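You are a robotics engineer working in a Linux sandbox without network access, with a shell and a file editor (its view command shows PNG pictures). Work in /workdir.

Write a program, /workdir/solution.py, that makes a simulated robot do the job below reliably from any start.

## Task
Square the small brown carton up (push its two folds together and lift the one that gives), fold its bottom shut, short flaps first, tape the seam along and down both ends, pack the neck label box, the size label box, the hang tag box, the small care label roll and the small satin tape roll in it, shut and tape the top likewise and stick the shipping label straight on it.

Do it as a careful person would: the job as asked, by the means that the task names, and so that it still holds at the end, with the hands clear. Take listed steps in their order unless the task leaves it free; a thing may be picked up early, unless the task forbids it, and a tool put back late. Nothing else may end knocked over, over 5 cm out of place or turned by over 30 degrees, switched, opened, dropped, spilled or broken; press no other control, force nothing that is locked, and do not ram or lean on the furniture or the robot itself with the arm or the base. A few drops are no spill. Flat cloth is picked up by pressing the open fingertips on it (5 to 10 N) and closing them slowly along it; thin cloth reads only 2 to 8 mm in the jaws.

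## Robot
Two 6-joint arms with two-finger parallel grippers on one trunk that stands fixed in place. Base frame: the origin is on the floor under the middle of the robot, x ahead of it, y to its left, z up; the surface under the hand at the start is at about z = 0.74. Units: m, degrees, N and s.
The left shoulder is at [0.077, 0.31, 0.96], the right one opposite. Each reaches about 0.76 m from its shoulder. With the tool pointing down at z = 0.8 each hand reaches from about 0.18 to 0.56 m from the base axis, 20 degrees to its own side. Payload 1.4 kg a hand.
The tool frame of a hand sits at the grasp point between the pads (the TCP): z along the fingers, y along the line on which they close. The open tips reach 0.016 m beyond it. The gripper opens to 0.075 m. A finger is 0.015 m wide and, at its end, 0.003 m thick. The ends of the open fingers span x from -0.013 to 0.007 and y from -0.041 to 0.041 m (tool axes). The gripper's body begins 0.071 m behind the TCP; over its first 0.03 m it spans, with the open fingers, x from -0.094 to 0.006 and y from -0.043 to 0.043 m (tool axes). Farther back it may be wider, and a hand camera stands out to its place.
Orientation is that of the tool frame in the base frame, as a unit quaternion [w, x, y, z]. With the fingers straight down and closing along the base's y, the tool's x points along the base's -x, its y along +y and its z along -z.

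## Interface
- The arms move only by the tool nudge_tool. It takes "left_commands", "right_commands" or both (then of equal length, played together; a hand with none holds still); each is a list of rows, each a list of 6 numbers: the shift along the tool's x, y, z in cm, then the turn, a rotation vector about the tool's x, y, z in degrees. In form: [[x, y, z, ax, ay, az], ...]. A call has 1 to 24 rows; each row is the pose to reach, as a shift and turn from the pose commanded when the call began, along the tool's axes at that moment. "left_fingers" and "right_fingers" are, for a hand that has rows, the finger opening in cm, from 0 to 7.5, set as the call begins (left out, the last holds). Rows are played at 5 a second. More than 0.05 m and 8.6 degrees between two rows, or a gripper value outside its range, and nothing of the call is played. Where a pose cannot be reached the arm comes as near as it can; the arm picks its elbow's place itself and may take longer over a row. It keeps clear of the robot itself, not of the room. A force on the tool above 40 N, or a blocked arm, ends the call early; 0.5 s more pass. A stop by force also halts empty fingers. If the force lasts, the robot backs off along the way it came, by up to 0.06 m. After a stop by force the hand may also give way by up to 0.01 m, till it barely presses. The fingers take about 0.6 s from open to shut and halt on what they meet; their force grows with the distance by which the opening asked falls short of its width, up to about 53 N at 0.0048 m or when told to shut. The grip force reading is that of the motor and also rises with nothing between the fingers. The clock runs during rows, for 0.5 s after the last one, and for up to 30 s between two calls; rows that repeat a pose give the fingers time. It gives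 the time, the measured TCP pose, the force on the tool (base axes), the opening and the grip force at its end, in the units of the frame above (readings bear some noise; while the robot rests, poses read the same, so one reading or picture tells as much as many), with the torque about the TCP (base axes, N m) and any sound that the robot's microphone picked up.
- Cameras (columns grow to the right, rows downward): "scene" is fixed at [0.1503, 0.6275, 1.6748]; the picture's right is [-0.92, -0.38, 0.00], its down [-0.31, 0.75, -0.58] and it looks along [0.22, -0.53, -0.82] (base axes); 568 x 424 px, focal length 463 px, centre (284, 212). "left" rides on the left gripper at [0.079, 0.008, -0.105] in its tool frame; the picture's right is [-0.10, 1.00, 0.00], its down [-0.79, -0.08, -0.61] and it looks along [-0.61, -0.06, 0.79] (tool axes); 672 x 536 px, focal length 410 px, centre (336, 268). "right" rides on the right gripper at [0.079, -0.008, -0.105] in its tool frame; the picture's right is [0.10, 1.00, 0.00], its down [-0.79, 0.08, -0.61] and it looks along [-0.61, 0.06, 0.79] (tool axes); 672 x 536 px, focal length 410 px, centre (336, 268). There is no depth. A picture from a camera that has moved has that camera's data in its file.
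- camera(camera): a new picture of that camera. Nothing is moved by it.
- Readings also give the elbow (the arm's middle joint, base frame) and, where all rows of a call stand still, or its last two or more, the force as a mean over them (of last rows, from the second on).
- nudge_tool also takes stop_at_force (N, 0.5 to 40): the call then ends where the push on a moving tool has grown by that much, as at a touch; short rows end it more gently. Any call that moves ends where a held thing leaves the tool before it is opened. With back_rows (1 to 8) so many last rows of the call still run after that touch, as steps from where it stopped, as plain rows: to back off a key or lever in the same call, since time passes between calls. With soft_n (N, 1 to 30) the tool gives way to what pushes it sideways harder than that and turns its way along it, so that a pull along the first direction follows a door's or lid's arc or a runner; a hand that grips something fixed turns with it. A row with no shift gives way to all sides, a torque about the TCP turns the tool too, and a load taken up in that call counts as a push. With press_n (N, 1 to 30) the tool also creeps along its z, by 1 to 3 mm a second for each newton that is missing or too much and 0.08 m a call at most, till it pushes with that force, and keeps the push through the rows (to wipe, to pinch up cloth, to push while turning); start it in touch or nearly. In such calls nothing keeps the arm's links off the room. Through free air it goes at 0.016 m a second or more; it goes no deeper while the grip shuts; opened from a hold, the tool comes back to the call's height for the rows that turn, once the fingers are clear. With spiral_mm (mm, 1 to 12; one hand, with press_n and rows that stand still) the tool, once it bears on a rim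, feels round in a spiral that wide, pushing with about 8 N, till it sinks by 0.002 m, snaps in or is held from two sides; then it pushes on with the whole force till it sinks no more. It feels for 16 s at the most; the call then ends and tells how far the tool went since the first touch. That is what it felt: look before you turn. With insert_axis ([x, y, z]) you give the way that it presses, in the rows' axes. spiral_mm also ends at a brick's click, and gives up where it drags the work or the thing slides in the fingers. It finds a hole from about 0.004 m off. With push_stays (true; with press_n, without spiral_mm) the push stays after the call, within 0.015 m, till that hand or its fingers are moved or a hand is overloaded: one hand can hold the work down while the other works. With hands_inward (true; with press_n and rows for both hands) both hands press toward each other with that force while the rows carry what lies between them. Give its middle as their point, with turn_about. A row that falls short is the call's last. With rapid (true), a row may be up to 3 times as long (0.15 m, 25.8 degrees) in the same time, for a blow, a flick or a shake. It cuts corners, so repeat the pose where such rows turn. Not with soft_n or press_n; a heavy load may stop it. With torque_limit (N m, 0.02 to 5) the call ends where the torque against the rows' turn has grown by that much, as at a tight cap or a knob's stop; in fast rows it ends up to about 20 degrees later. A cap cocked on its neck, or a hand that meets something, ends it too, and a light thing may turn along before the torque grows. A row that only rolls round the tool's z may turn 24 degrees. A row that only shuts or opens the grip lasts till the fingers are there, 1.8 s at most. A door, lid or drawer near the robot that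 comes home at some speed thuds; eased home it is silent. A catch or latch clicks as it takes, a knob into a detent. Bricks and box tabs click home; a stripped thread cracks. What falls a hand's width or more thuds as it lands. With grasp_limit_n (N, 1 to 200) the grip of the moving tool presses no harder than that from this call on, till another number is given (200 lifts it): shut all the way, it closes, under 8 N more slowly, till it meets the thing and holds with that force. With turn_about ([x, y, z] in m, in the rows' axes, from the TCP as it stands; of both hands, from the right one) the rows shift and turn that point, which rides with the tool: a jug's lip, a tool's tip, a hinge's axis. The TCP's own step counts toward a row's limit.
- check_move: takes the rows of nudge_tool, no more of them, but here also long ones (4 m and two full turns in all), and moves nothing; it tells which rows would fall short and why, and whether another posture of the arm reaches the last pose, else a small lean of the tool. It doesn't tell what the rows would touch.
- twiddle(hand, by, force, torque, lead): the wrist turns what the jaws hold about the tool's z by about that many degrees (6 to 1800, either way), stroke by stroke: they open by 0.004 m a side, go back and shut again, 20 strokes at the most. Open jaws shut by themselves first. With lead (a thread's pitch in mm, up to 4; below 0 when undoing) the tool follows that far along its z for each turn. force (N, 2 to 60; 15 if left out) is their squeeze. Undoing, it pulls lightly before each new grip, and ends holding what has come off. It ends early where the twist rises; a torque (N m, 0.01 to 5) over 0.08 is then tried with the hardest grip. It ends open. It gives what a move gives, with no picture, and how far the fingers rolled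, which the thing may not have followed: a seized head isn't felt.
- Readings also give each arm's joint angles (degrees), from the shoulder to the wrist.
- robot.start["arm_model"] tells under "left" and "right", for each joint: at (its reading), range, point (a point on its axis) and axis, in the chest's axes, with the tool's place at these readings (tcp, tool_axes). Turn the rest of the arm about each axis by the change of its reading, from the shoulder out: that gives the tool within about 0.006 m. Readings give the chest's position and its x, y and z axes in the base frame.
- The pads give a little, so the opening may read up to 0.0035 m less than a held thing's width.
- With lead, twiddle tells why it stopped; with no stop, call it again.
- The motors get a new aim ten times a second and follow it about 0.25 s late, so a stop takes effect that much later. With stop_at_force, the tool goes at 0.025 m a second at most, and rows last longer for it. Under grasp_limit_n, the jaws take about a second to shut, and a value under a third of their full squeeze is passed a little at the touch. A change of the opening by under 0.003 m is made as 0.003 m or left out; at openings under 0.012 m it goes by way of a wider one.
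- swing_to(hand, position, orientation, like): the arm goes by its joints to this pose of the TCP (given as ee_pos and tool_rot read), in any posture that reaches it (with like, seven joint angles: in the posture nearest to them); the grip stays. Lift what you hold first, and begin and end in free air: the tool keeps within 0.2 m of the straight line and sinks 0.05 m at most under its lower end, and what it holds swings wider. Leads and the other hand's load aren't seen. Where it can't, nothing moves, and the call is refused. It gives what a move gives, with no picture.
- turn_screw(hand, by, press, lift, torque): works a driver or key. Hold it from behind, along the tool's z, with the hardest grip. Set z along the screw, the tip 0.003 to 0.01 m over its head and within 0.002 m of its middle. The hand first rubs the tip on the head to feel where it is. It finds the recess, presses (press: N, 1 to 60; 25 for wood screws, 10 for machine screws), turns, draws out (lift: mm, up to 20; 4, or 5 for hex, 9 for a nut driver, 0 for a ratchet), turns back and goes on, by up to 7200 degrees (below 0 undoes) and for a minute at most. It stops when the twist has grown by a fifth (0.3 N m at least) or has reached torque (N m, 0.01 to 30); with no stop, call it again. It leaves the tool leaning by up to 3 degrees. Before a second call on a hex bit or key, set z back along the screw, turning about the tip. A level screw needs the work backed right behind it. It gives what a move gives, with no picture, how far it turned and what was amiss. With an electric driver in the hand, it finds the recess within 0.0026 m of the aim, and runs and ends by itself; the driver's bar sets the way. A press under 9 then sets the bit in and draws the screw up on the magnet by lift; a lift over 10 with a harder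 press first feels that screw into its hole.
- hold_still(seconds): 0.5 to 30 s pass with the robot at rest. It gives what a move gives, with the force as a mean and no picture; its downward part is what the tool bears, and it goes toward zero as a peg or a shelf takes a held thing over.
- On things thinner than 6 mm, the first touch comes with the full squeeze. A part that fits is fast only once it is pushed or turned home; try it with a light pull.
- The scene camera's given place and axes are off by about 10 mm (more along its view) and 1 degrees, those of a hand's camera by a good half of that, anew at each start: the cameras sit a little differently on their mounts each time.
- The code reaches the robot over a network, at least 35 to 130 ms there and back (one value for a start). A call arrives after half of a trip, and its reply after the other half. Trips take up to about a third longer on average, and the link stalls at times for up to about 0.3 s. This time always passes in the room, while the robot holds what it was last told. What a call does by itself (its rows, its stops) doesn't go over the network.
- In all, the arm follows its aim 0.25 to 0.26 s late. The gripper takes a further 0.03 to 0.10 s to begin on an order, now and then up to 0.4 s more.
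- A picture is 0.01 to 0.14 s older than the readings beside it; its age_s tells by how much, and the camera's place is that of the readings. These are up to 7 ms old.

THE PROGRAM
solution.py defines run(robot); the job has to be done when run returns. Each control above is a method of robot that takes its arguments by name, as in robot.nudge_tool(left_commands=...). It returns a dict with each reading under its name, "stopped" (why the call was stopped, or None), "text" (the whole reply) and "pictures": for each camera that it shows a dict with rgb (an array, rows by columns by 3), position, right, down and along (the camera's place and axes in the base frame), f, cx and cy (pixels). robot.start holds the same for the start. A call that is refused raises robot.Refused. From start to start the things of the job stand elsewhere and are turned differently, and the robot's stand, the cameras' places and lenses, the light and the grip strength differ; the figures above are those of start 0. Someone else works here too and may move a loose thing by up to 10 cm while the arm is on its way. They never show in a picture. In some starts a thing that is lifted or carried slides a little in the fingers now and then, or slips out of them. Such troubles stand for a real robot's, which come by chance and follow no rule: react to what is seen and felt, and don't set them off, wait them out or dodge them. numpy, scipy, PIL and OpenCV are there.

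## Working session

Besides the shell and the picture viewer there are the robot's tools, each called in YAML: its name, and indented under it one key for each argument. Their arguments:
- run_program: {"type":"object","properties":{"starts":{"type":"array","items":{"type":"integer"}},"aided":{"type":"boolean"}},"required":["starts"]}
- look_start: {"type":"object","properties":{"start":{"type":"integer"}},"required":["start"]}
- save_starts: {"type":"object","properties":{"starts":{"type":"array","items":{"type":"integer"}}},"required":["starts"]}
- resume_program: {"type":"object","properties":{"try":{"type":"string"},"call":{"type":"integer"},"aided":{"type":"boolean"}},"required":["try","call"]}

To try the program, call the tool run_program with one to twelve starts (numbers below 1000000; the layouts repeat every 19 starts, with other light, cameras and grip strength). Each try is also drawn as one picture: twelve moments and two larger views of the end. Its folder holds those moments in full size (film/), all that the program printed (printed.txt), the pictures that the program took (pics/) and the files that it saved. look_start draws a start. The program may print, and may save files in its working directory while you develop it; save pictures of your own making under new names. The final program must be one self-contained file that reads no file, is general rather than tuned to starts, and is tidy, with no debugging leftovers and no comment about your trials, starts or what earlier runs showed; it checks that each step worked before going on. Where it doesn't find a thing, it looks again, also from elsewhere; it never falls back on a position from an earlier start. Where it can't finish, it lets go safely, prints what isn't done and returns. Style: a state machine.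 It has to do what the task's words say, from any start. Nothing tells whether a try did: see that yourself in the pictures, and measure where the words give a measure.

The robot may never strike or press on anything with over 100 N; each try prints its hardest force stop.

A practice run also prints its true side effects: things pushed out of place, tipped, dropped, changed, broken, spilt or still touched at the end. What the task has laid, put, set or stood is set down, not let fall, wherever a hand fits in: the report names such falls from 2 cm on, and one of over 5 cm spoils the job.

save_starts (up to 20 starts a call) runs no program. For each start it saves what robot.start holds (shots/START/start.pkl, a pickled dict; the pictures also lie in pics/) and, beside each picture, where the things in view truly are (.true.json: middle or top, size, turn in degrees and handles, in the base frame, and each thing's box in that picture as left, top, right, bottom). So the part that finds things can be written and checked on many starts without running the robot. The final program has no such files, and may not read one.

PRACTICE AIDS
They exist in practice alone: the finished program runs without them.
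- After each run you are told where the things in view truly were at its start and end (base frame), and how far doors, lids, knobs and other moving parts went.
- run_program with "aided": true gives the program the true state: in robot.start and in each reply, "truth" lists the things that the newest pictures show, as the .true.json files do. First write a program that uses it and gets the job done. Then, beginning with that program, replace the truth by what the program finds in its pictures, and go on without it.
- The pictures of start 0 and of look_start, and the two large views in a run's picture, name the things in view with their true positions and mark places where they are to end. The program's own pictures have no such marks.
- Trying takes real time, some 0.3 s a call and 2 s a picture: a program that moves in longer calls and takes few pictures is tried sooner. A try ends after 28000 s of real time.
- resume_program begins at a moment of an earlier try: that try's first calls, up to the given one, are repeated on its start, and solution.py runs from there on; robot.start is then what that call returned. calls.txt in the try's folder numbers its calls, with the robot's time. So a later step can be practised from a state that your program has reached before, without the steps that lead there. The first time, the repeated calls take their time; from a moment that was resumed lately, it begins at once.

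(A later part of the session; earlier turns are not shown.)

```bash
cd /workdir && cat src/a_geometry.py src/b_arm.py src/c_planning.py src/d_rig.py
```

```text
"""Erects, tapes, packs and labels a small carton with two light arms.

The program is a state machine (class Job). Every state looks at the work with a hand camera, acts, and
checks the outcome before it names the next state. Lengths are metres, angles degrees, forces newtons.
All places are in a world frame in which the table top is level at TABLE; both arms are calibrated
into that frame at the start, against the flat carton.
"""
import collections
import contextlib
import enum
import functools
import itertools
import math
from dataclasses import dataclass, replace

import cv2
import numpy as np
from scipy.optimize import least_squares, minimize
from scipy.spatial import KDTree
from scipy.spatial.transform import Rotation

TABLE = 0.74
EX, EY, EZ = np.eye(3)
ZERO = np.zeros(3)
rad, deg = np.radians, np.degrees


class Setback(Exception):
    """A step could not be done or did not work."""


# ---------------------------------------------------------------------------------------------- geometry

def vec(*values):
    return np.array(values, float)


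def unit(v):
    return np.asarray(v, float) / np.linalg.norm(v, axis=-1, keepdims=True)


def sin(angle):
    return np.sin(rad(angle))


def cos(angle):
    return np.cos(rad(angle))


def azimuth(v):
    return deg(math.atan2(v[1], v[0]))


def wrap(angle, period=360):
    return (angle + period / 2) % period - period / 2


def turned(rotvec):
    """Rotation matrices of rotation vectors given in degrees."""
    return Rotation.from_rotvec(rad(rotvec)).as_matrix()


def rot(axis, angle):
    return turned(unit(axis) * angle)


def rot_z(angle):
    c, s = cos(angle), sin(angle)
    return np.array([[c, -s, 0], [s, c, 0], [0, 0, 1]])


def rotvec(R):
    return deg(Rotation.from_matrix(R).as_rotvec())


def axes(z, x):
    """The rotation whose z axis is z and whose x axis lies toward x."""
    z = unit(z)
    x = unit(x - np.dot(x, z) * z)
    return np.column_stack([x, np.cross(z, x), z])


def pose(R, p):
    T = np.eye(4)
    T[:3, :3], T[:3, 3] = R, p
    return T


def inverse(T):
    return pose(T[:3, :3].T, -T[:3, :3].T @ T[:3, 3])


def apply(T, points):
    return np.asarray(points) @ T[:3, :3].T + T[:3, 3]


def shifted(T, d):
    return pose(T[:3, :3], T[:3, 3] + d)


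def raised(T, height):
    return shifted(T, EZ * height)


def apart(A, B):
    """Distance and angle between two poses."""
    return np.linalg.norm(A[:3, 3] - B[:3, 3]), np.linalg.norm(rotvec(A[:3, :3].T @ B[:3, :3]))


def blend(A, B, t):
    return pose(A[:3, :3] @ turned(t * rotvec(A[:3, :3].T @ B[:3, :3])), A[:3, 3] + t * (B[:3, 3] - A[:3, 3]))


def line(A, B, step=0.02, turn=6.5):
    distance, angle = apart(A, B)
    return [blend(A, B, t) for t in steps(0, 1, 1 / max(distance / step, angle / turn, 1))]


def steps(start, end, step):
    """Evenly spaced values after start, up to end, at most one step apart in each component."""
    count = max(1, math.ceil(np.max(np.abs(np.subtract(end, start)) / step) - 1e-9))
    return list(np.linspace(start, end, count + 1)[1:])


def down(yaw=0.0, pitch=0.0, lean=0.0):
    """A tool that points down; pitch swings its tips ahead along yaw, lean swings them to the left."""
    return rot_z(yaw) @ rot(EY, -pitch) @ rot(EX, lean) @ np.diag([-1.0, 1, -1])


FINGERTIP = vec(0.001, 0, 0.017)


def tip_at(R, point):
    """The tool pose that has the ends of the fingers at a point."""
    return pose(R, point - R @ FINGERTIP)


SIGNS = np.array(list(itertools.product((-1, 1), repeat=3)))


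def corners(box):
    """A box is a pose and three half sizes."""
    return apply(box[0], SIGNS * box[1])


def lattice(boxes, spacing=0.025):
    """Points all through some boxes."""
    return np.vstack([apply(T, list(itertools.product(*(np.linspace(-h, h, 1 + math.ceil(2 * h / spacing))
                                                        for h in half)))) for T, half in boxes])


def block(low, high, T=np.eye(4)):
    low, high = vec(*low), vec(*high)
    return T @ pose(np.eye(3), (low + high) / 2), (high - low) / 2


def cylinder(x, y, radius, low, high, sides=24):
    angles = np.arange(sides) * 360 / sides
    ring = np.column_stack([x + radius * cos(angles), y + radius * sin(angles)])
    return np.vstack([np.column_stack([ring, np.full(sides, z)]) for z in (low, high)])


# -------------------------------------------------------------------------------------------------- arms

JOINT_LOW = vec(-148, -88, 2, -88, 2, -118)
JOINT_HIGH = vec(173, 118, 175, 88, 178, 118)
STIFFNESS = vec(80, 80, 80, 10, 10, 10)
SHOULDER_OUT, UPPER_ARM, FOREARM, WRIST_LINK, HAND_LENGTH, HAND_OFFSET = 0.02, 0.264, 0.2522, 0.0726, 0.16774, 0.04397
ELBOW_BEND = 13.77
OPEN = 0.075


@dataclass
class Motion:
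    """What one arm does in a call: joint rows, the wrench it exerts in each, and a finger opening."""
    arm: 'Arm'
    rows: list
    push: object = None
    grip: float = None


class Arm:
    """Kinematics, calibration and command state of one arm.

    The joints are soft springs with dry friction, so each command leads its aim by the friction and by
    the deflection that the wanted push and the load will cause.
    """

    def __init__(self, name):
        self.name = name
        self.side = 1 if name == 'left' else -1
        self.root = vec(0.06, 0.3 * self.side, 0.96)
        self.offset, self.base, self.mount, self.calibrated = np.zeros(6), np.eye(4), np.eye(4), False
        self.lens, self.focal = np.eye(4), 1.0
        self.q, self.width = np.zeros(6), OPEN
        self.command, self.aim, self.heading, self.push = np.eye(4), np.zeros(6), np.zeros(6), np.zeros(6)
        self.load = None
        self.held = None

    def chain(self, Q):
        """Uncalibrated tool axes, tool point, joint points and link directions for many postures."""
        q = np.atleast_2d(Q)
        out = np.stack([cos(q[:, 0]), -self.side * sin(q[:, 0]), 0 * q[:, 0]], 1)
        across = np.stack([-out[:, 1], out[:, 0], out[:, 2]], 1)

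        def tilted(angle):
            return out * sin(angle)[:, None] + EZ * cos(angle)[:, None]

        pitch = q[:, 1:4].sum(1)
        shoulder = self.root + SHOULDER_OUT * out
        elbow = shoulder + UPPER_ARM * tilted(q[:, 1])
        knuckle = elbow + FOREARM * tilted(q[:, 1] + q[:, 2] - ELBOW_BEND)
        ahead, below = tilted(pitch), tilted(pitch + 90)
        wrist = knuckle + WRIST_LINK * ahead
        swing, roll = self.side * (q[:, 4:5] - 90), -self.side * q[:, 5:6]
        z = ahead * cos(swing) + across * sin(swing)
        x = below * cos(roll) + np.cross(z, below) * sin(roll)
        R = np.stack([x, np.cross(z, x), z], 2)
        return R, wrist + HAND_LENGTH * z + HAND_OFFSET * x, (shoulder, elbow, knuckle, wrist), (across, below)

    def nominal(self, q):
        R, p = self.chain(q)[:2]
        return pose(R[0], p[0])

    def tool(self, q):
        return self.base @ self.nominal(q + self.offset)

    @property
    def goal(self):
        return self.tool(self.aim)

    @property
    def actual(self):
        return self.tool(self.q)

    @property
    def lag(self):
        """How far the fingertips are from where they are meant to be."""
        return apply(self.actual, FINGERTIP) - apply(self.goal, FINGERTIP)

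    @property
    def rest(self):
        return pose(down(0, 20), (0.3, 0.42 * self.side, 1.0))

    def bearing(self, point):
        return azimuth(point[:2] - self.root[:2])

    def solve(self, R, p):
        """Joint angles for many tool poses, and the room left to the nearest joint limit."""
        R, p = self.base[:3, :3].T @ R, apply(inverse(self.base), p)
        wrist = p - HAND_LENGTH * R[..., 2] - HAND_OFFSET * R[..., 0] - self.root
        x, z = np.broadcast_to(R[..., 0], wrist.shape), np.broadcast_to(R[..., 2], wrist.shape)
        yaw = np.arctan2(wrist[..., 1], wrist[..., 0])
        c, s = np.cos(yaw), np.sin(yaw)
        swing = np.arcsin(np.clip(z[..., 1] * c - z[..., 0] * s, -1, 1))
        pitch = np.arctan2(z[..., 0] * c + z[..., 1] * s, z[..., 2]) % (2 * math.pi)
        far = np.hypot(wrist[..., 0], wrist[..., 1]) - SHOULDER_OUT - WRIST_LINK * np.sin(pitch)
        high = wrist[..., 2] - WRIST_LINK * np.cos(pitch)
        fold = (far ** 2 + high ** 2 - UPPER_ARM ** 2 - FOREARM ** 2) / (2 * UPPER_ARM * FOREARM)
        bend = np.arccos(np.clip(fold, -1, 1))
        lift = np.arctan2(far, high) - np.arctan2(FOREARM * np.sin(bend), UPPER_ARM + FOREARM * np.cos(bend))
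        below = np.stack([c * np.cos(pitch), s * np.cos(pitch), -np.sin(pitch)], -1)
        roll = np.arctan2((x * np.cross(z, below)).sum(-1), (x * below).sum(-1))
        elbow = bend + rad(ELBOW_BEND)
        q = deg(np.stack([-self.side * yaw, lift, elbow, pitch - lift - elbow, math.pi / 2 + self.side * swing,
                          -self.side * roll], -1)) - self.offset
        return q, np.minimum(np.minimum(q - JOINT_LOW, JOINT_HIGH - q).min(-1), deg(bend) - 8)

    def postures(self, poses):
        T = np.reshape(poses, (-1, 4, 4))
        return self.solve(T[:, :3, :3], T[:, :3, 3])

    def room(self, poses):
        return self.postures(poses)[1].min()

    def joints(self, poses):
        q, room = self.postures(poses)
        if room.min() < -3:
            raise Setback(f'the {self.name} hand cannot reach a pose')
        return q

    def lead(self, q, heading, push):
        """The joint angles to command so that the arm comes to rest at q while it exerts the push."""
        R, p, points, (across, below) = self.chain(q + self.offset)
        (shoulder, elbow, knuckle, wrist), z = (point[0] for point in points), R[0, :, 2]
        pivots = np.array([self.root, shoulder, elbow, knuckle, wrist, wrist])
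        spins = np.array([-self.side * EZ, *[across[0]] * 3, -self.side * below[0], -self.side * z])
        force, moment = push[:3], push[3:]
        if self.load is not None:
            weight = EZ * 9.81 * self.load[0]
            force, moment = force + weight, moment + np.cross(R[0] @ self.load[1], weight)
        torque = (spins * (np.cross(p[0] - pivots, force) + moment)).sum(1)
        masses = vec(1.47, 0.98, 0.47, 0.4, 0.6) * 9.81
        centres = np.array([(shoulder + elbow) / 2, (elbow + knuckle) / 2, (knuckle + wrist) / 2,
                            wrist + 0.03 * z, wrist + 0.09 * z])
        out = np.cross(across[0], EZ)
        on_shoulder = abs(masses @ (centres - shoulder) @ out)
        on_knuckle = abs(masses[2:] @ (centres[2:] - knuckle) @ out)
        friction = vec(0.48, 0.38 + 0.11 * on_shoulder, 1.02, 0.72 + 0.26 * on_knuckle, 0.92, 0.76)
        return np.clip(q + friction * heading + deg(torque / STIFFNESS), JOINT_LOW + 0.2, JOINT_HIGH - 0.2)

    def along(self, poses, push=None, grip=None):
        """A row for each pose. A single push is reached by the last row; a list gives one for each row."""
        return Motion(self, list(self.joints(poses)), push, grip)

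    def to(self, *poses, step=0.015, push=None, grip=None):
        ends = [self.goal, *poses]
        return self.along([T for A, B in zip(ends, ends[1:]) for T in line(A, B, step)], push, grip)

    def stay(self, rows=3, push=None, grip=None):
        return Motion(self, [self.aim] * rows, push, grip)

    def balls(self, Q, width=None, held=None):
        """Centres and radii of balls that cover the arm, its hand and what it holds, for many postures."""
        R, p, (shoulder, elbow, knuckle, wrist), (across, below) = self.chain(np.atleast_2d(Q) + self.offset)
        hand = hand_balls(round(self.width if width is None else width, 3))
        hand = np.vstack([hand, *(extra for extra in (self.held, held) if extra is not None)])
        motor = knuckle - 0.06 * below
        links = [(wrist - below * t, 0.032) for t in (0.045, 0.075)]
        links += [(motor + across * t, 0.036) for t in (-0.015, 0.015)]
        links += [(elbow + (motor - elbow) * t, 0.036) for t in np.linspace(0, 0.85, 6)]
        links += [(shoulder + (elbow - shoulder) * t, 0.042) for t in (0.45, 0.65, 0.85)]
        centres = np.concatenate([np.einsum('nij,kj->nki', R, hand[:, :3]) + p[:, None],
                                  np.stack([centre for centre, _ in links], 1)], 1)
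        return apply(self.base, centres), np.r_[hand[:, 3], [radius for _, radius in links]]


@functools.lru_cache(None)
def hand_balls(width):
    """Balls (x, y, z, radius) over the gripper in the tool frame."""
    finger = ((1.5, 1.5, 13, 4.5), (0, 2.5, 5, 6), (-1, 3.5, -5, 7), (-13, 3.5, -5, 7), (-3, 6, -20, 9),
              (-24, 6, -20, 9), (-6, 10, -36, 12), (-36, 10, -36, 12), (-8, 14, -53, 14), (-36, 14, -53, 14),
              (-62, 14, -55, 14), (-84, 14, -58, 13))
    balls = [(x, side * (width * 500 + y), z, r) for x, y, z, r in finger for side in (1, -1)]
    balls += [(x, y, -77, 15) for x in (-83, -58, -32, -7) for y in (-32, -11, 11, 32)]
    balls += [(-44, 0, z, 31) for z in (-112, -135, -158, -180)]
    balls += [(x, 0, -125, 11) for x in (0, 20, 40, 60)] + [(83, 0, -122, 21)]
    return np.array(balls) / 1000


# ---------------------------------------------------------------------------------------- moving in free air

TRUNK = [block((-0.167, -0.45, 0.79), (0.167, 0.45, 0.86)), block((-0.07, -0.025, 0.85), (-0.02, 0.025, 1.55))]
FIXTURES = [block((-0.2, -0.9, 0.64), (1.1, 0.9, TABLE)), *TRUNK]
JOINT_REACH = rad(vec(0.45, 0.45, 0.35, 0.25, 0.22, 0.1))


def box_gaps(centres, radii, boxes):
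    """The gap between the balls of each posture and each box."""
    gaps = []
    for T, half in boxes:
        d = np.abs((centres - T[:3, 3]) @ T[:3, :3]) - half
        gaps.append((np.linalg.norm(np.maximum(d, 0), axis=-1) + np.minimum(d.max(-1), 0) - radii).min(-1))
    return np.stack(gaps, -1)


def ball_gaps(centres, radii, others, other_radii):
    """The gap between two sets of balls, posture by posture."""
    squares = ((centres ** 2).sum(-1)[..., None] + (others ** 2).sum(-1)[..., None, :]
               - 2 * centres @ np.swapaxes(others, -1, -2))
    return (np.sqrt(np.maximum(squares, 0)) - radii[:, None] - other_radii).min((-1, -2))


def ease(arm, poses, boxes, width=0.0, held=None, gap=0.015):
    """1 if the arm reaches all poses with room to spare and a gap to the boxes, below 0 if it cannot."""
    Q, room = arm.postures(poses)
    if room.min() < 0:
        return room.min() / 6
    return min(1.0, room.min() / 6, box_gaps(*arm.balls(Q, width, held), boxes).min() / gap)


def easiest(options, merit, cost=lambda option: 0.0):
    """The option whose merit, which is 1 at most, exceeds its cost by most; and that merit."""
    best, record = None, -np.inf
    for option in sorted(options, key=cost):
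        if 1 - cost(option) <= record:
            break
        value = merit(option) - cost(option)
        if value > record:
            best, record = option, value
    return best, record + cost(best)


def finely(way, step=0.012):
    out = [way[0]]
    for a, b in zip(way, way[1:]):
        out += steps(a, b, np.abs(b - a).max() * step / (np.linalg.norm((b - a) * JOINT_REACH) + 1e-9) + 1e-9)
    return np.array(out)


class Planner:
    """Finds a way in joint space that keeps off the boxes and the other arm, by two random trees."""

    def __init__(self, arm, start, end, width, boxes, other):
        self.arm, self.start, self.end, self.width, self.boxes, self.other = arm, start, end, width, boxes, other
        self.end_gaps, self.end_centres = self.gaps(np.array([start, end]))
        self.random = np.random.default_rng(1)

    def gaps(self, Q):
        centres, radii = self.arm.balls(Q, self.width)
        return np.c_[box_gaps(centres, radii, self.boxes), ball_gaps(centres, radii, *self.other)], centres

    def free(self, a, b):
        """The full margin is asked for only as the way gets clear of its two ends."""
        gaps, centres = self.gaps(finely([a, b]))
        away = np.linalg.norm(centres[:, None] - self.end_centres, axis=3).max(2)
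        return np.all(gaps >= np.minimum(0.025, (self.end_gaps - 0.003 + 0.2 * away[:, :, None]).min(1)))

    def grow(self, tree, q, limit):
        nodes, parents = tree
        i = int(np.argmin(np.linalg.norm((np.array(nodes) - q) * JOINT_REACH, axis=1)))
        for _ in range(limit):
            length = np.linalg.norm((q - nodes[i]) * JOINT_REACH)
            new = q if length < 0.06 else nodes[i] + (q - nodes[i]) * 0.06 / length
            if not self.free(nodes[i], new):
                return False
            nodes.append(new)
            parents.append(i)
            i = len(nodes) - 1
            if new is q:
                break
        return True

    def way(self):
        if self.free(self.start, self.end):
            return [self.start, self.end]
        spread = vec(35, 45, 45, 50, 45, 60)
        low = np.maximum(JOINT_LOW + vec(3, 3, 26, 3, 3, 3), np.minimum(self.start, self.end) - spread)
        high = np.minimum(JOINT_HIGH - 3, np.maximum(self.start, self.end) + spread)
        trees = [([self.start], [-1]), ([self.end], [-1])]
        for k in range(2000):
            one, other = trees[k % 2], trees[1 - k % 2]
            if self.grow(one, self.random.uniform(low, high), 2) and self.grow(other, one[0][-1], 99):
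                return self.shortened(self.branch(trees[0])[::-1] + self.branch(trees[1])[1:])
        return None

    @staticmethod
    def branch(tree):
        i, out = len(tree[0]) - 1, []
        while i >= 0:
            out.append(tree[0][i])
            i = tree[1][i]
        return out

    def shortened(self, way):
        for _ in range(40):
            i, j = sorted(self.random.uniform(0, len(way) - 1, 2))
            if int(i) < int(j):
                a, b = (way[int(t)] + (way[int(t) + 1] - way[int(t)]) * (t % 1) for t in (i, j))
                if self.free(a, b):
                    way = way[:int(i) + 1] + [a, b] + way[int(j) + 1:]
        return way


def paced(arm, way, speed):
    """Joint rows along a way, as far apart as a row allows and slower at the end."""
    Q = finely(way, 0.004)
    R, p = arm.chain(Q)[:2]
    turns = deg(np.arccos(np.clip((np.einsum('nij,nij->n', R[1:], R[:-1]) - 1) / 2, -1, 1)))
    strides = np.max([np.linalg.norm(np.diff(p, axis=0), axis=1) / 0.042, turns / 7.6,
                      np.abs(np.diff(Q, axis=0)).max(1) / 9], 0)
    t = np.r_[0, np.cumsum(strides + 1e-9)] / speed
    count = math.ceil(t[-1] + 0.6)
    times = np.minimum(np.arange(1, count + 1) / (count - 0.6), 1) * t[-1]
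    return list(np.column_stack([np.interp(times, t, Q[:, j]) for j in range(6)]))


def padded(rows, count):
    return list(rows) + [rows[-1]] * (count - len(rows))


# --------------------------------------------------------------------------------------------- the robot

class Rig:
    """Both arms and their cameras behind one interface."""

    def __init__(self, robot):
        self.robot = robot
        self.arms = self.left, self.right = Arm('left'), Arm('right')
        self.sounds = []
        self.read(robot.start)
        for arm in self.arms:
            picture = robot.start['pictures'][arm.name]
            arm.command, arm.aim = arm.nominal(arm.q), arm.q
            arm.lens, arm.focal = inverse(arm.command) @ camera_pose(picture), picture['f']

    def other(self, arm):
        return self.right if arm is self.left else self.left

    def read(self, reply):
        for arm in self.arms:
            arm.q = np.delete(np.array(reply[arm.name + '_joint angles'], float), 2)
            arm.width = reply[arm.name + '_grip_width']
        for text in reply.get('text', '').split('\n'):
            if text.startswith('heard:'):
                self.sounds += text[6:].replace(',', ' ').split()

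    def call(self, control, **arguments):
        try:
            reply = getattr(self.robot, control)(**arguments)
        except self.robot.Refused as refusal:
            raise Setback(f'the robot refused a move ({refusal})') from None
        if control != 'camera':
            self.read(reply)
        return reply

    def synchronise(self, arm, rise=0.0):
        """Rows count from the commanded pose, which cannot be read; an absolute move makes it known."""
        arm.push = np.zeros(6)
        target = raised(arm.nominal(arm.q), rise)
        x, y, z, w = Rotation.from_matrix(target[:3, :3]).as_quat()
        try:
            self.call('swing_to', hand=arm.name, position=target[:3, 3].tolist(),
                      orientation=[float(v) for v in (w, x, y, z)])
        except Setback:
            target = arm.nominal(arm.q)
        arm.command, arm.aim, arm.heading = target, arm.q, np.zeros(6)

    def wait(self, seconds):
        self.call('hold_still', seconds=seconds)

    def play(self, *motions, **options):
        """Plays the motions together; the shorter ones hold their last row."""
        count = max(len(motion.rows) for motion in motions)
        tracks = [self.track(motion, count) for motion in motions]
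        rows = []
        for k in range(count):
            pairs = [(track[k], track[k + 1]) for track in tracks]
            size = max(np.max(np.divide(apart(a[0], b[0]), (0.049, 8.5))) for a, b in pairs)
            rows += [[(blend(a[0], b[0], t), *b[1:]) for a, b in pairs] for t in steps(0, 1, 1 / max(size, 1))]
        grips = {m.arm.name + '_fingers': 100.0 * m.grip for m in motions if m.grip is not None}
        for first in range(0, len(rows), 24):
            part, commands = rows[first:first + 24], {}
            for i, motion in enumerate(motions):
                moves = [inverse(motion.arm.command) @ row[i][0] for row in part]
                commands[motion.arm.name + '_commands'] = [
                    np.r_[100 * T[:3, 3], rotvec(T[:3, :3])].tolist() for T in moves]
            reply = self.call('nudge_tool', **commands, **(grips if first == 0 else {}), **options)
            for motion, state in zip(motions, part[-1]):
                motion.arm.command, motion.arm.aim, motion.arm.heading, motion.arm.push = state
            if reply['stopped'] or 'out of reach' in reply['text']:
                for motion in motions:
                    self.synchronise(motion.arm)
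                raise Setback(f"a move was stopped ({reply['stopped'] or 'out of reach'})")

    @staticmethod
    def track(motion, count):
        """Command, aim, heading and push of an arm before the motion and after each of its rows."""
        arm = motion.arm
        if isinstance(motion.push, list):
            pushes = [np.r_[push, ZERO][:6] for push in padded(motion.push, count)]
        else:
            last = arm.push if motion.push is None else np.r_[motion.push, ZERO][:6]
            pushes = np.linspace(arm.push, last, count + 1)[1:]
        track = [(arm.command, arm.aim, arm.heading, arm.push)]
        for q, push in zip(padded(motion.rows, count), pushes):
            heading = np.clip(track[-1][2] + (q - track[-1][1]) / 0.08, -1, 1)
            track.append((arm.nominal(arm.lead(q, heading, push)), q, heading, push))
        return track

    def travel(self, goals, boxes, grip=None, speed=1.0, rest=0):
        """Takes one or both arms through free air to tool poses or postures."""
        goals = {arm: goal if np.ndim(goal) == 1 else arm.joints(goal)[0] for arm, goal in goals.items()}
        widths = {arm: max(arm.width, grip or 0) if arm in goals else arm.width for arm in self.arms}
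        for order in itertools.permutations(goals):
            rows = self.ways(order, goals, widths, FIXTURES + boxes, speed)
            if rows:
                self.play(*(Motion(arm, padded(Q, len(Q) + rest), [ZERO], grip) for arm, Q in rows.items()))
                return
        raise Setback('no free way was found')

    def ways(self, order, goals, widths, boxes, speed):
        """Plans the arms one after the other, then starts the second as early as is safe."""
        now, rows = {arm: arm.aim for arm in self.arms}, {}
        for arm in order:
            other = self.other(arm)
            centres, radii = other.balls(now[other], widths[other])
            if other in goals and not rows and ball_gaps(*arm.balls(goals[arm], widths[arm]), centres, radii) < 0.02:
                return None
            way = Planner(arm, now[arm], goals[arm], widths[arm], boxes, (centres[0], radii)).way()
            if way is None:
                return None
            rows[arm], now[arm] = paced(arm, way, speed), goals[arm]
        if len(order) == 1:
            return rows
        first, second = order
        for delay in range(0, len(rows[first]) + 3, 2):
            late = [second.aim] * delay + rows[second]
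            count = max(len(rows[first]), len(late))
            both = {first: padded(rows[first], count), second: padded(late, count)}
            gaps = ball_gaps(*first.balls(both[first], widths[first]), *second.balls(both[second], widths[second]))
            if gaps.min() >= min(0.04, gaps[0] - 0.003, gaps[-1] - 0.003):
                break
        return both

    def photograph(self, arm):
        picture = self.call('camera', camera=arm.name)['pictures'][arm.name]
        return View(picture, arm, self.other(arm))
```

```bash
cd /workdir && cat src/e_models.py src/f_vision.py
```

```text
# ------------------------------------------------------------------------------------ the things of the job

class Colour(enum.IntFlag):
    FLOOR, TABLE, CARD, TAPE, RED, PINK, GREEN, YELLOW, BLUE, WHITE, DARK = (1 << k for k in range(11))


@dataclass(frozen=True)
class Thing:
    """Something on the table: solids are its shape, marks the part of that in its colour, boxes what arms avoid."""
    x: float
    y: float
    yaw: float
    other_colours, period = Colour.WHITE, 180

    @property
    def frame(self):
        return pose(rot_z(self.yaw), (self.x, self.y, TABLE))

    @property
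    def place(self):
        return vec(self.x, self.y, self.yaw)

    def placed(self, place):
        return replace(self, x=float(place[0]), y=float(place[1]), yaw=float(place[2]))

    def at(self, *point):
        return apply(self.frame, vec(*point))

    def over(self, *point):
        """A point in level axes that start on the table under the thing."""
        return vec(self.x, self.y, TABLE) + rot_z(self.yaw) @ point

    def toward(self, direction):
        return rot_z(self.yaw) @ direction

    def solids(self):
        return [corners(box) for box in self.boxes()]

    def marks(self):
        return self.solids()

    def points(self):
        return np.vstack(self.marks())


LENGTH, WIDTH, CARD, FLAP = 0.22, 0.15, 0.0035, 0.0765
LONG_HINGE, SHORT_HINGE, LID = 0.0505, 0.0465, 0.0523
FLAPS = {'near': -EX, 'right': -EY, 'far': EX, 'left': EY}


@dataclass(frozen=True)
class Carton(Thing):
    """A tube of four walls with a flap at either end of each.

    Its frame sits in the middle of the tube: y along the seam to the left, z toward the end that is being
    worked on. The stance is 'lying' (on a long wall, whose middle is x and y), 'inverted' (on its open top
    flaps) or 'upright'. wall is the angle at the corners of the tube; a flap is at 90 when it is shut.
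    """
    stance: str = 'lying'
    wall: float = 2.0
    near: float = 0.0
    right: float = 0.0
    far: float = 0.0
    left: float = 0.0
    name, colour = 'carton', Colour.CARD | Colour.TAPE

    @property
    def across(self):
        return vec(sin(self.wall), -cos(self.wall), 0) * WIDTH

    def frame(self):
        if self.stance == 'lying':
            R = rot_z(self.yaw) @ np.column_stack([EZ, EY, -EX])
            return pose(R, vec(self.x, self.y, TABLE + CARD) + R @ self.across / 2)
        height = LID if self.stance == 'upright' else LONG_HINGE + FLAP
        return pose(rot_z(self.yaw), (self.x, self.y, TABLE + height))

    def shut(self):
        return replace(self, **dict.fromkeys(FLAPS, 90.0))

    def opened(self):
        return replace(self, **dict.fromkeys(FLAPS, 0.0))

    def panels(self):
        """Middles, axes and half sizes of the four walls, the four upper and the four lower flaps."""
        along = np.array([-EY, unit(self.across), EY, -unit(self.across)])
        out = np.cross(along, EZ)
        middle = np.array([-self.across, -EY * LENGTH, self.across, EY * LENGTH]) / 2
        half, hinge = vec(LENGTH, WIDTH, LENGTH, WIDTH) / 2, vec(LONG_HINGE, SHORT_HINGE, LONG_HINGE, SHORT_HINGE)
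        ones = np.ones(4)
        parts = [(middle + out * CARD / 2, np.tile(EZ, (4, 1)), out, half, hinge)]
        lower = 90.0 * ones if self.stance == 'upright' else 0 * ones
        for up, angles in ((EZ, vec(self.near, self.right, self.far, self.left)), (-EZ, lower)):
            c, s = cos(angles)[:, None], sin(angles)[:, None]
            way, face = up * c - out * s, out * c + up * s
            parts.append((middle + out * CARD / 2 + np.outer(hinge, up) + way * FLAP / 2, way, face,
                          half - 0.00275, ones * FLAP / 2))
        centres, ways, faces, lengths, heights = (np.concatenate(column) for column in zip(*parts))
        R = self.frame[:3, :3] @ np.stack([np.cross(ways, faces), ways, faces], 2)
        return apply(self.frame, centres), R, np.column_stack([lengths, heights, np.full(12, CARD / 2)])

    def solids(self):
        centres, R, halves = self.panels()
        return list(centres[:, None] + (SIGNS * halves[:, None]) @ R.transpose(0, 2, 1))

    def boxes(self):
        return [(pose(R, centre), half) for centre, R, half in zip(*self.panels())]


@dataclass(frozen=True)
class Good(Thing):
    """A box or a roll to be packed; base is the height of its underside."""
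    name: str = ''
    size: tuple = ()
    colour: Colour = Colour.WHITE
    round: bool = False
    base: float = TABLE

    @property
    def frame(self):
        return pose(rot_z(self.yaw), (self.x, self.y, self.base))

    def boxes(self):
        length, width, height = self.size
        return [block((-length / 2, -width / 2, 0), (length / 2, width / 2, height), self.frame)]

    def solids(self):
        if self.round:
            return [apply(self.frame, cylinder(0, 0, self.size[0] / 2, 0, self.size[2]))]
        return super().solids()

    def balls(self, tool):
        """Balls that cover it, in the frame of a tool that holds it."""
        points = apply(inverse(tool), lattice([(T, half - 0.012) for T, half in self.boxes()], 0.04))
        return np.c_[points, np.full(len(points), 0.014)]


class PrintedRoll(Good):
    """A roll whose own colour is too like the table's; it is known by the mouth of its card core."""

    def marks(self):
        return [apply(self.frame, cylinder(0, 0, 0.0195, self.size[2], self.size[2]))]


GOODS = (Good(0, 0, 0, 'neck label box', (0.09, 0.05, 0.034), Colour.GREEN),
         Good(0, 0, 0, 'size label box', (0.075, 0.045, 0.03), Colour.YELLOW),
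         Good(0, 0, 0, 'hang tag box', (0.095, 0.052, 0.036), Colour.BLUE),
         PrintedRoll(0, 0, 0, 'care label roll', (0.055, 0.055, 0.032), Colour.CARD | Colour.DARK, True),
         Good(0, 0, 0, 'satin tape roll', (0.055, 0.055, 0.032), Colour.PINK, True))


@dataclass(frozen=True)
class Gun(Thing):
    """The tape gun, lying on its side; its frame is in its middle, with x from the handle to the roller."""
    name, colour, other_colours, period = 'tape gun', Colour.RED | Colour.PINK, Colour.TAPE | Colour.CARD, 360

    @property
    def frame(self):
        return pose(rot_z(self.yaw), (self.x, self.y, TABLE + 0.029))

    def marks(self):
        return [corners(block((-0.1535, -0.0295, -0.018), (-0.023, -0.0085, 0.018), self.frame)),
                apply(self.frame, cylinder(0.038, 0.008, 0.037, 0.025, 0.025))]

    def boxes(self):
        return [block(low, high, self.frame) for low, high in (
            ((-0.154, -0.03, -0.029), (-0.01, -0.008, 0.018)), ((-0.017, -0.047, -0.029), (0.093, 0.063, 0.029)),
            ((0.06, -0.063, -0.029), (0.154, 0.0, 0.027)))]


@dataclass(frozen=True)
class Label(Thing):
    """The shipping label; x runs from the end that overhangs the feeder to the end that lies on it."""
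    z: float = TABLE + 0.075
    name, colour = 'shipping label', Colour.WHITE

    @property
    def frame(self):
        return pose(rot_z(self.yaw), (self.x, self.y, self.z))

    def boxes(self):
        return [block((-0.05, -0.032, 0), (0.05, 0.032, 0), self.frame)]


@dataclass(frozen=True)
class Feeder(Thing):
    """What the label lies on; it has the label's place."""
    name, colour = 'label feeder', Colour.DARK

    def boxes(self):
        return [block((-0.027, -0.06, 0), (0.093, 0.06, 0.075), self.frame)]


@dataclass(frozen=True)
class Board(Thing):
    """The instruction board, which leans back along x from the middle of its foot."""
    name, colour, other_colours, period = 'board', Colour.WHITE, ~Colour.WHITE, 360

    def marks(self):
        return [corners(self.slab(0.003))]

    def boxes(self):
        return [self.slab(0.15)]

    def slab(self, thickness):
        return block((0, -0.213, 0), (thickness, 0.213, 0.341), self.frame @ pose(rot(EY, 29.7), ZERO))


class Scene(dict):
    """The things on the table by name, as they were last seen or left."""

    def note(self, thing):
        self[thing.name] = thing
        return thing

    def others(self, *things):
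        return [other for other in self.values() if all(other.name != thing.name for thing in things)]

    def boxes(self, *without):
        return [box for other in self.others(*without) for box in other.boxes()]


# ------------------------------------------------------------------------------------------------ pictures

COLUMNS, ROWS, BODY_ROW = 672, 536, 390
FINGER = np.array([(x, y, z) for z, back, thick in ((17, -3, 3), (-20, -37, 12), (-50, -90, 28), (-66, -96, 28))
                   for x in (back, 6) for y in (0, thick)]) / 1000

SPHERE = unit([way for way in itertools.product((-1, 0, 1), repeat=3) if any(way)])


def classify(rgb):
    """Colour flags for each pixel, from its tint and brightness against those of the blue table."""
    red, green, blue = np.log(cv2.GaussianBlur(rgb, (0, 0), 1.0).astype(np.float32) + 8).transpose(2, 0, 1)
    warm, leafy, light = red - blue + 0.3, green - (red + blue) / 2, (red + green + blue) / 3 - 4.9
    table = (np.abs(warm + 0.09) < 0.21) & (np.abs(leafy) < 0.1) & (light > -0.5)
    if table.mean() > 0.04:
        warm, leafy, light = (a - np.clip(np.median(a[table]), -most, most)
                              for a, most in ((warm, 0.05), (leafy, 0.03), (light, 0.3)))
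    grey, yellow = np.abs(leafy) < 0.08, (warm > 0.7) & (leafy > 0.3 * warm - 0.13)
    masks = {Colour.FLOOR: (leafy > 0.11) & (warm > leafy - 0.3) & (warm < 0.45),
             Colour.TABLE: grey & (warm > -0.28) & (warm < 0.19) & (light > -0.62),
             Colour.CARD: (warm > 0.44) & (warm < 0.92) & (leafy > -0.08) & (leafy < 0.16),
             Colour.TAPE: (warm >= 0.92) & (leafy > -0.2) & ~yellow,
             Colour.RED: (warm > 0.8) & (leafy <= -0.2),
             Colour.PINK: (warm > 0.15) & (warm <= 0.8) & (leafy < -0.14),
             Colour.GREEN: (leafy > 0.3) & (warm < leafy - 0.3),
             Colour.YELLOW: yellow & (leafy > 0.16),
             Colour.BLUE: (warm < -0.36) & (leafy < -0.04),
             Colour.WHITE: grey & (warm >= 0.19) & (warm <= 0.44) & (light > -0.2),
             Colour.DARK: grey & (warm > -0.2) & (warm <= 0.44) & (light <= -0.62)}
    return sum(mask * np.uint16(colour) for colour, mask in masks.items())


def disc(radius):
    return cv2.getStructuringElement(cv2.MORPH_ELLIPSE, (2 * radius + 1,) * 2)


def camera_pose(picture):
    return pose(axes(vec(*picture['along']), vec(*picture['right'])), picture['position'])


def project(camera, focal, points):
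    """Pixels of points; the camera may be a stack of poses."""
    local = (points - camera[..., None, :3, 3]) @ camera[..., :3, :3]
    return local[..., :2] / np.maximum(local[..., 2:], 0.02) * focal + (COLUMNS / 2, ROWS / 2)


def silhouette(outlines, scale=1.0):
    """The mask that the hulls of some sets of pixels cover."""
    mask = np.zeros((round(ROWS * scale), round(COLUMNS * scale)), np.uint8)
    for pixels in outlines:
        points = np.clip((pixels + 0.5) * scale - 0.5, -4000, 4000) * 16
        cv2.fillConvexPoly(mask, cv2.convexHull(points.astype(np.int32)), 1, shift=4)
    return mask


def lookup(image, pixels):
    """The image at the given pixels, and zero outside it."""
    columns, rows = np.rint(pixels[..., 0]).astype(int), np.rint(pixels[..., 1]).astype(int)
    inside = (columns >= 0) & (columns < COLUMNS) & (rows >= 0) & (rows < ROWS)
    return image[rows * inside, columns * inside] * inside


def hand_mask(arm, width):
    """The pixels that the hand's own fingers and body may cover."""
    fingers = [project(arm.lens @ arm.mount, arm.focal, (FINGER + EY * width / 2) * (1, side, 1)) for side in (1, -1)]
    mask = cv2.dilate(silhouette(fingers), disc(10 if arm.calibrated else 22))
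    mask[BODY_ROW:] = 1
    return mask


class View:
    """A picture from a hand camera, with the postures of both arms when it was taken."""

    def __init__(self, picture, arm, other):
        self.arm, self.q, self.width = arm, arm.q, arm.width
        self.other = other.balls(other.q)
        self.rgb, self.focal = np.ascontiguousarray(picture['rgb']), picture['f']
        self.lens = inverse(arm.nominal(arm.q)) @ camera_pose(picture)
        self.flags = classify(self.rgb)
        self.place()

    def place(self):
        """Sets the camera's pose by the arm's calibration, and which pixels are clear of both arms."""
        self.camera = self.arm.tool(self.q) @ self.lens @ self.arm.mount
        centres, radii = self.other[0][0], self.other[1]
        ahead = unit(centres - self.camera[:3, 3]) @ self.camera[:3, 2] > 0.45
        balls = centres[ahead, None] + (radii[ahead, None, None] + 0.01) * SPHERE
        self.clear = (hand_mask(self.arm, self.width) | silhouette(self.pixels(balls))) == 0

    def pixels(self, points):
        return project(self.camera, self.focal, points)

    def ground(self, pixels, height):
        """Where the rays through pixels meet a level plane."""
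        pixels = np.asarray(pixels, float)
        rays = np.concatenate([(pixels - (COLUMNS / 2, ROWS / 2)) / self.focal, np.ones_like(pixels[..., :1])], -1)
        rays = rays @ self.camera[:3, :3].T
        return self.camera[:3, 3] + rays * (height - self.camera[2, 3]) / np.minimum(rays[..., 2:], -0.05)

    def has(self, colour):
        return ((self.flags & int(colour)) > 0) & self.clear

    def cover(self, solids, margin=0):
        mask = silhouette([self.pixels(solid) for solid in solids])
        return (cv2.dilate(mask, disc(margin)) if margin else mask) > 0

    def shows(self, points):
        return lookup(self.clear, self.pixels(points)).mean()

    def blobs(self, mask, height):
        """The middle of each patch of a mask, as if it lay at that height, and its size in pixels."""
        mask = cv2.morphologyEx(mask.astype(np.uint8), cv2.MORPH_OPEN, disc(1))
        _, _, stats, middles = cv2.connectedComponentsWithStats(mask)
        for size, middle in zip(stats[1:, 4], middles[1:]):
            point = self.ground(middle, height)
            if size > 40 and -0.15 < point[0] < 1.0 and abs(point[1]) < 0.8:
                yield point, size


def viewpoints(arm, points, distances, elevations, boxes, other):
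    """Many postures from which the arm's camera looks at the points, and the share of them that each shows."""
    others, other_radii = other
    random, count = np.random.default_rng(2), 15000
    target = (points.min(0) + points.max(0)) / 2
    bearing, elevation = random.uniform(0, 360, count), random.uniform(*elevations, count)
    sight = np.column_stack([cos(bearing) * cos(elevation), sin(bearing) * cos(elevation), -sin(elevation)])
    side = unit(np.cross(sight, random.normal(size=(count, 3))))
    aimed = np.stack([side, np.cross(sight, side), sight], 2)
    cameras = np.tile(np.eye(4), (count, 1, 1))
    cameras[:, :3, :3] = aimed @ turned(np.outer(random.uniform(-23, -8, count), EX))
    cameras[:, :3, 3] = target - sight * random.uniform(*distances, count)[:, None]
    Q, room = arm.postures(cameras @ inverse(arm.lens @ arm.mount))
    usual = (room > 5) & (np.abs(Q[:, 0] - 15) < 60) & (Q[:, 1] > -30)
    Q, cameras = Q[usual][:500], cameras[usual][:500]
    centres, radii = arm.balls(Q, OPEN)
    free = (box_gaps(centres, radii, FIXTURES + boxes).min(1) > 0.03) & (ball_gaps(centres, radii, *other) > 0.04)
    Q, cameras = Q[free], cameras[free]
    shown = lookup(hand_mask(arm, OPEN) == 0, project(cameras, arm.focal, points))
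    rays = points - cameras[:, None, :3, 3]
    for centre, radius in zip(others[0, ::3], other_radii[::3]):
        offsets = centre - cameras[:, None, :3, 3]
        t = np.clip((offsets * rays).sum(-1) / (rays ** 2).sum(-1), 0, 1)
        shown &= np.linalg.norm(offsets - t[..., None] * rays, axis=-1) > radius + 0.012
    return Q, cameras, shown.mean(1)
```

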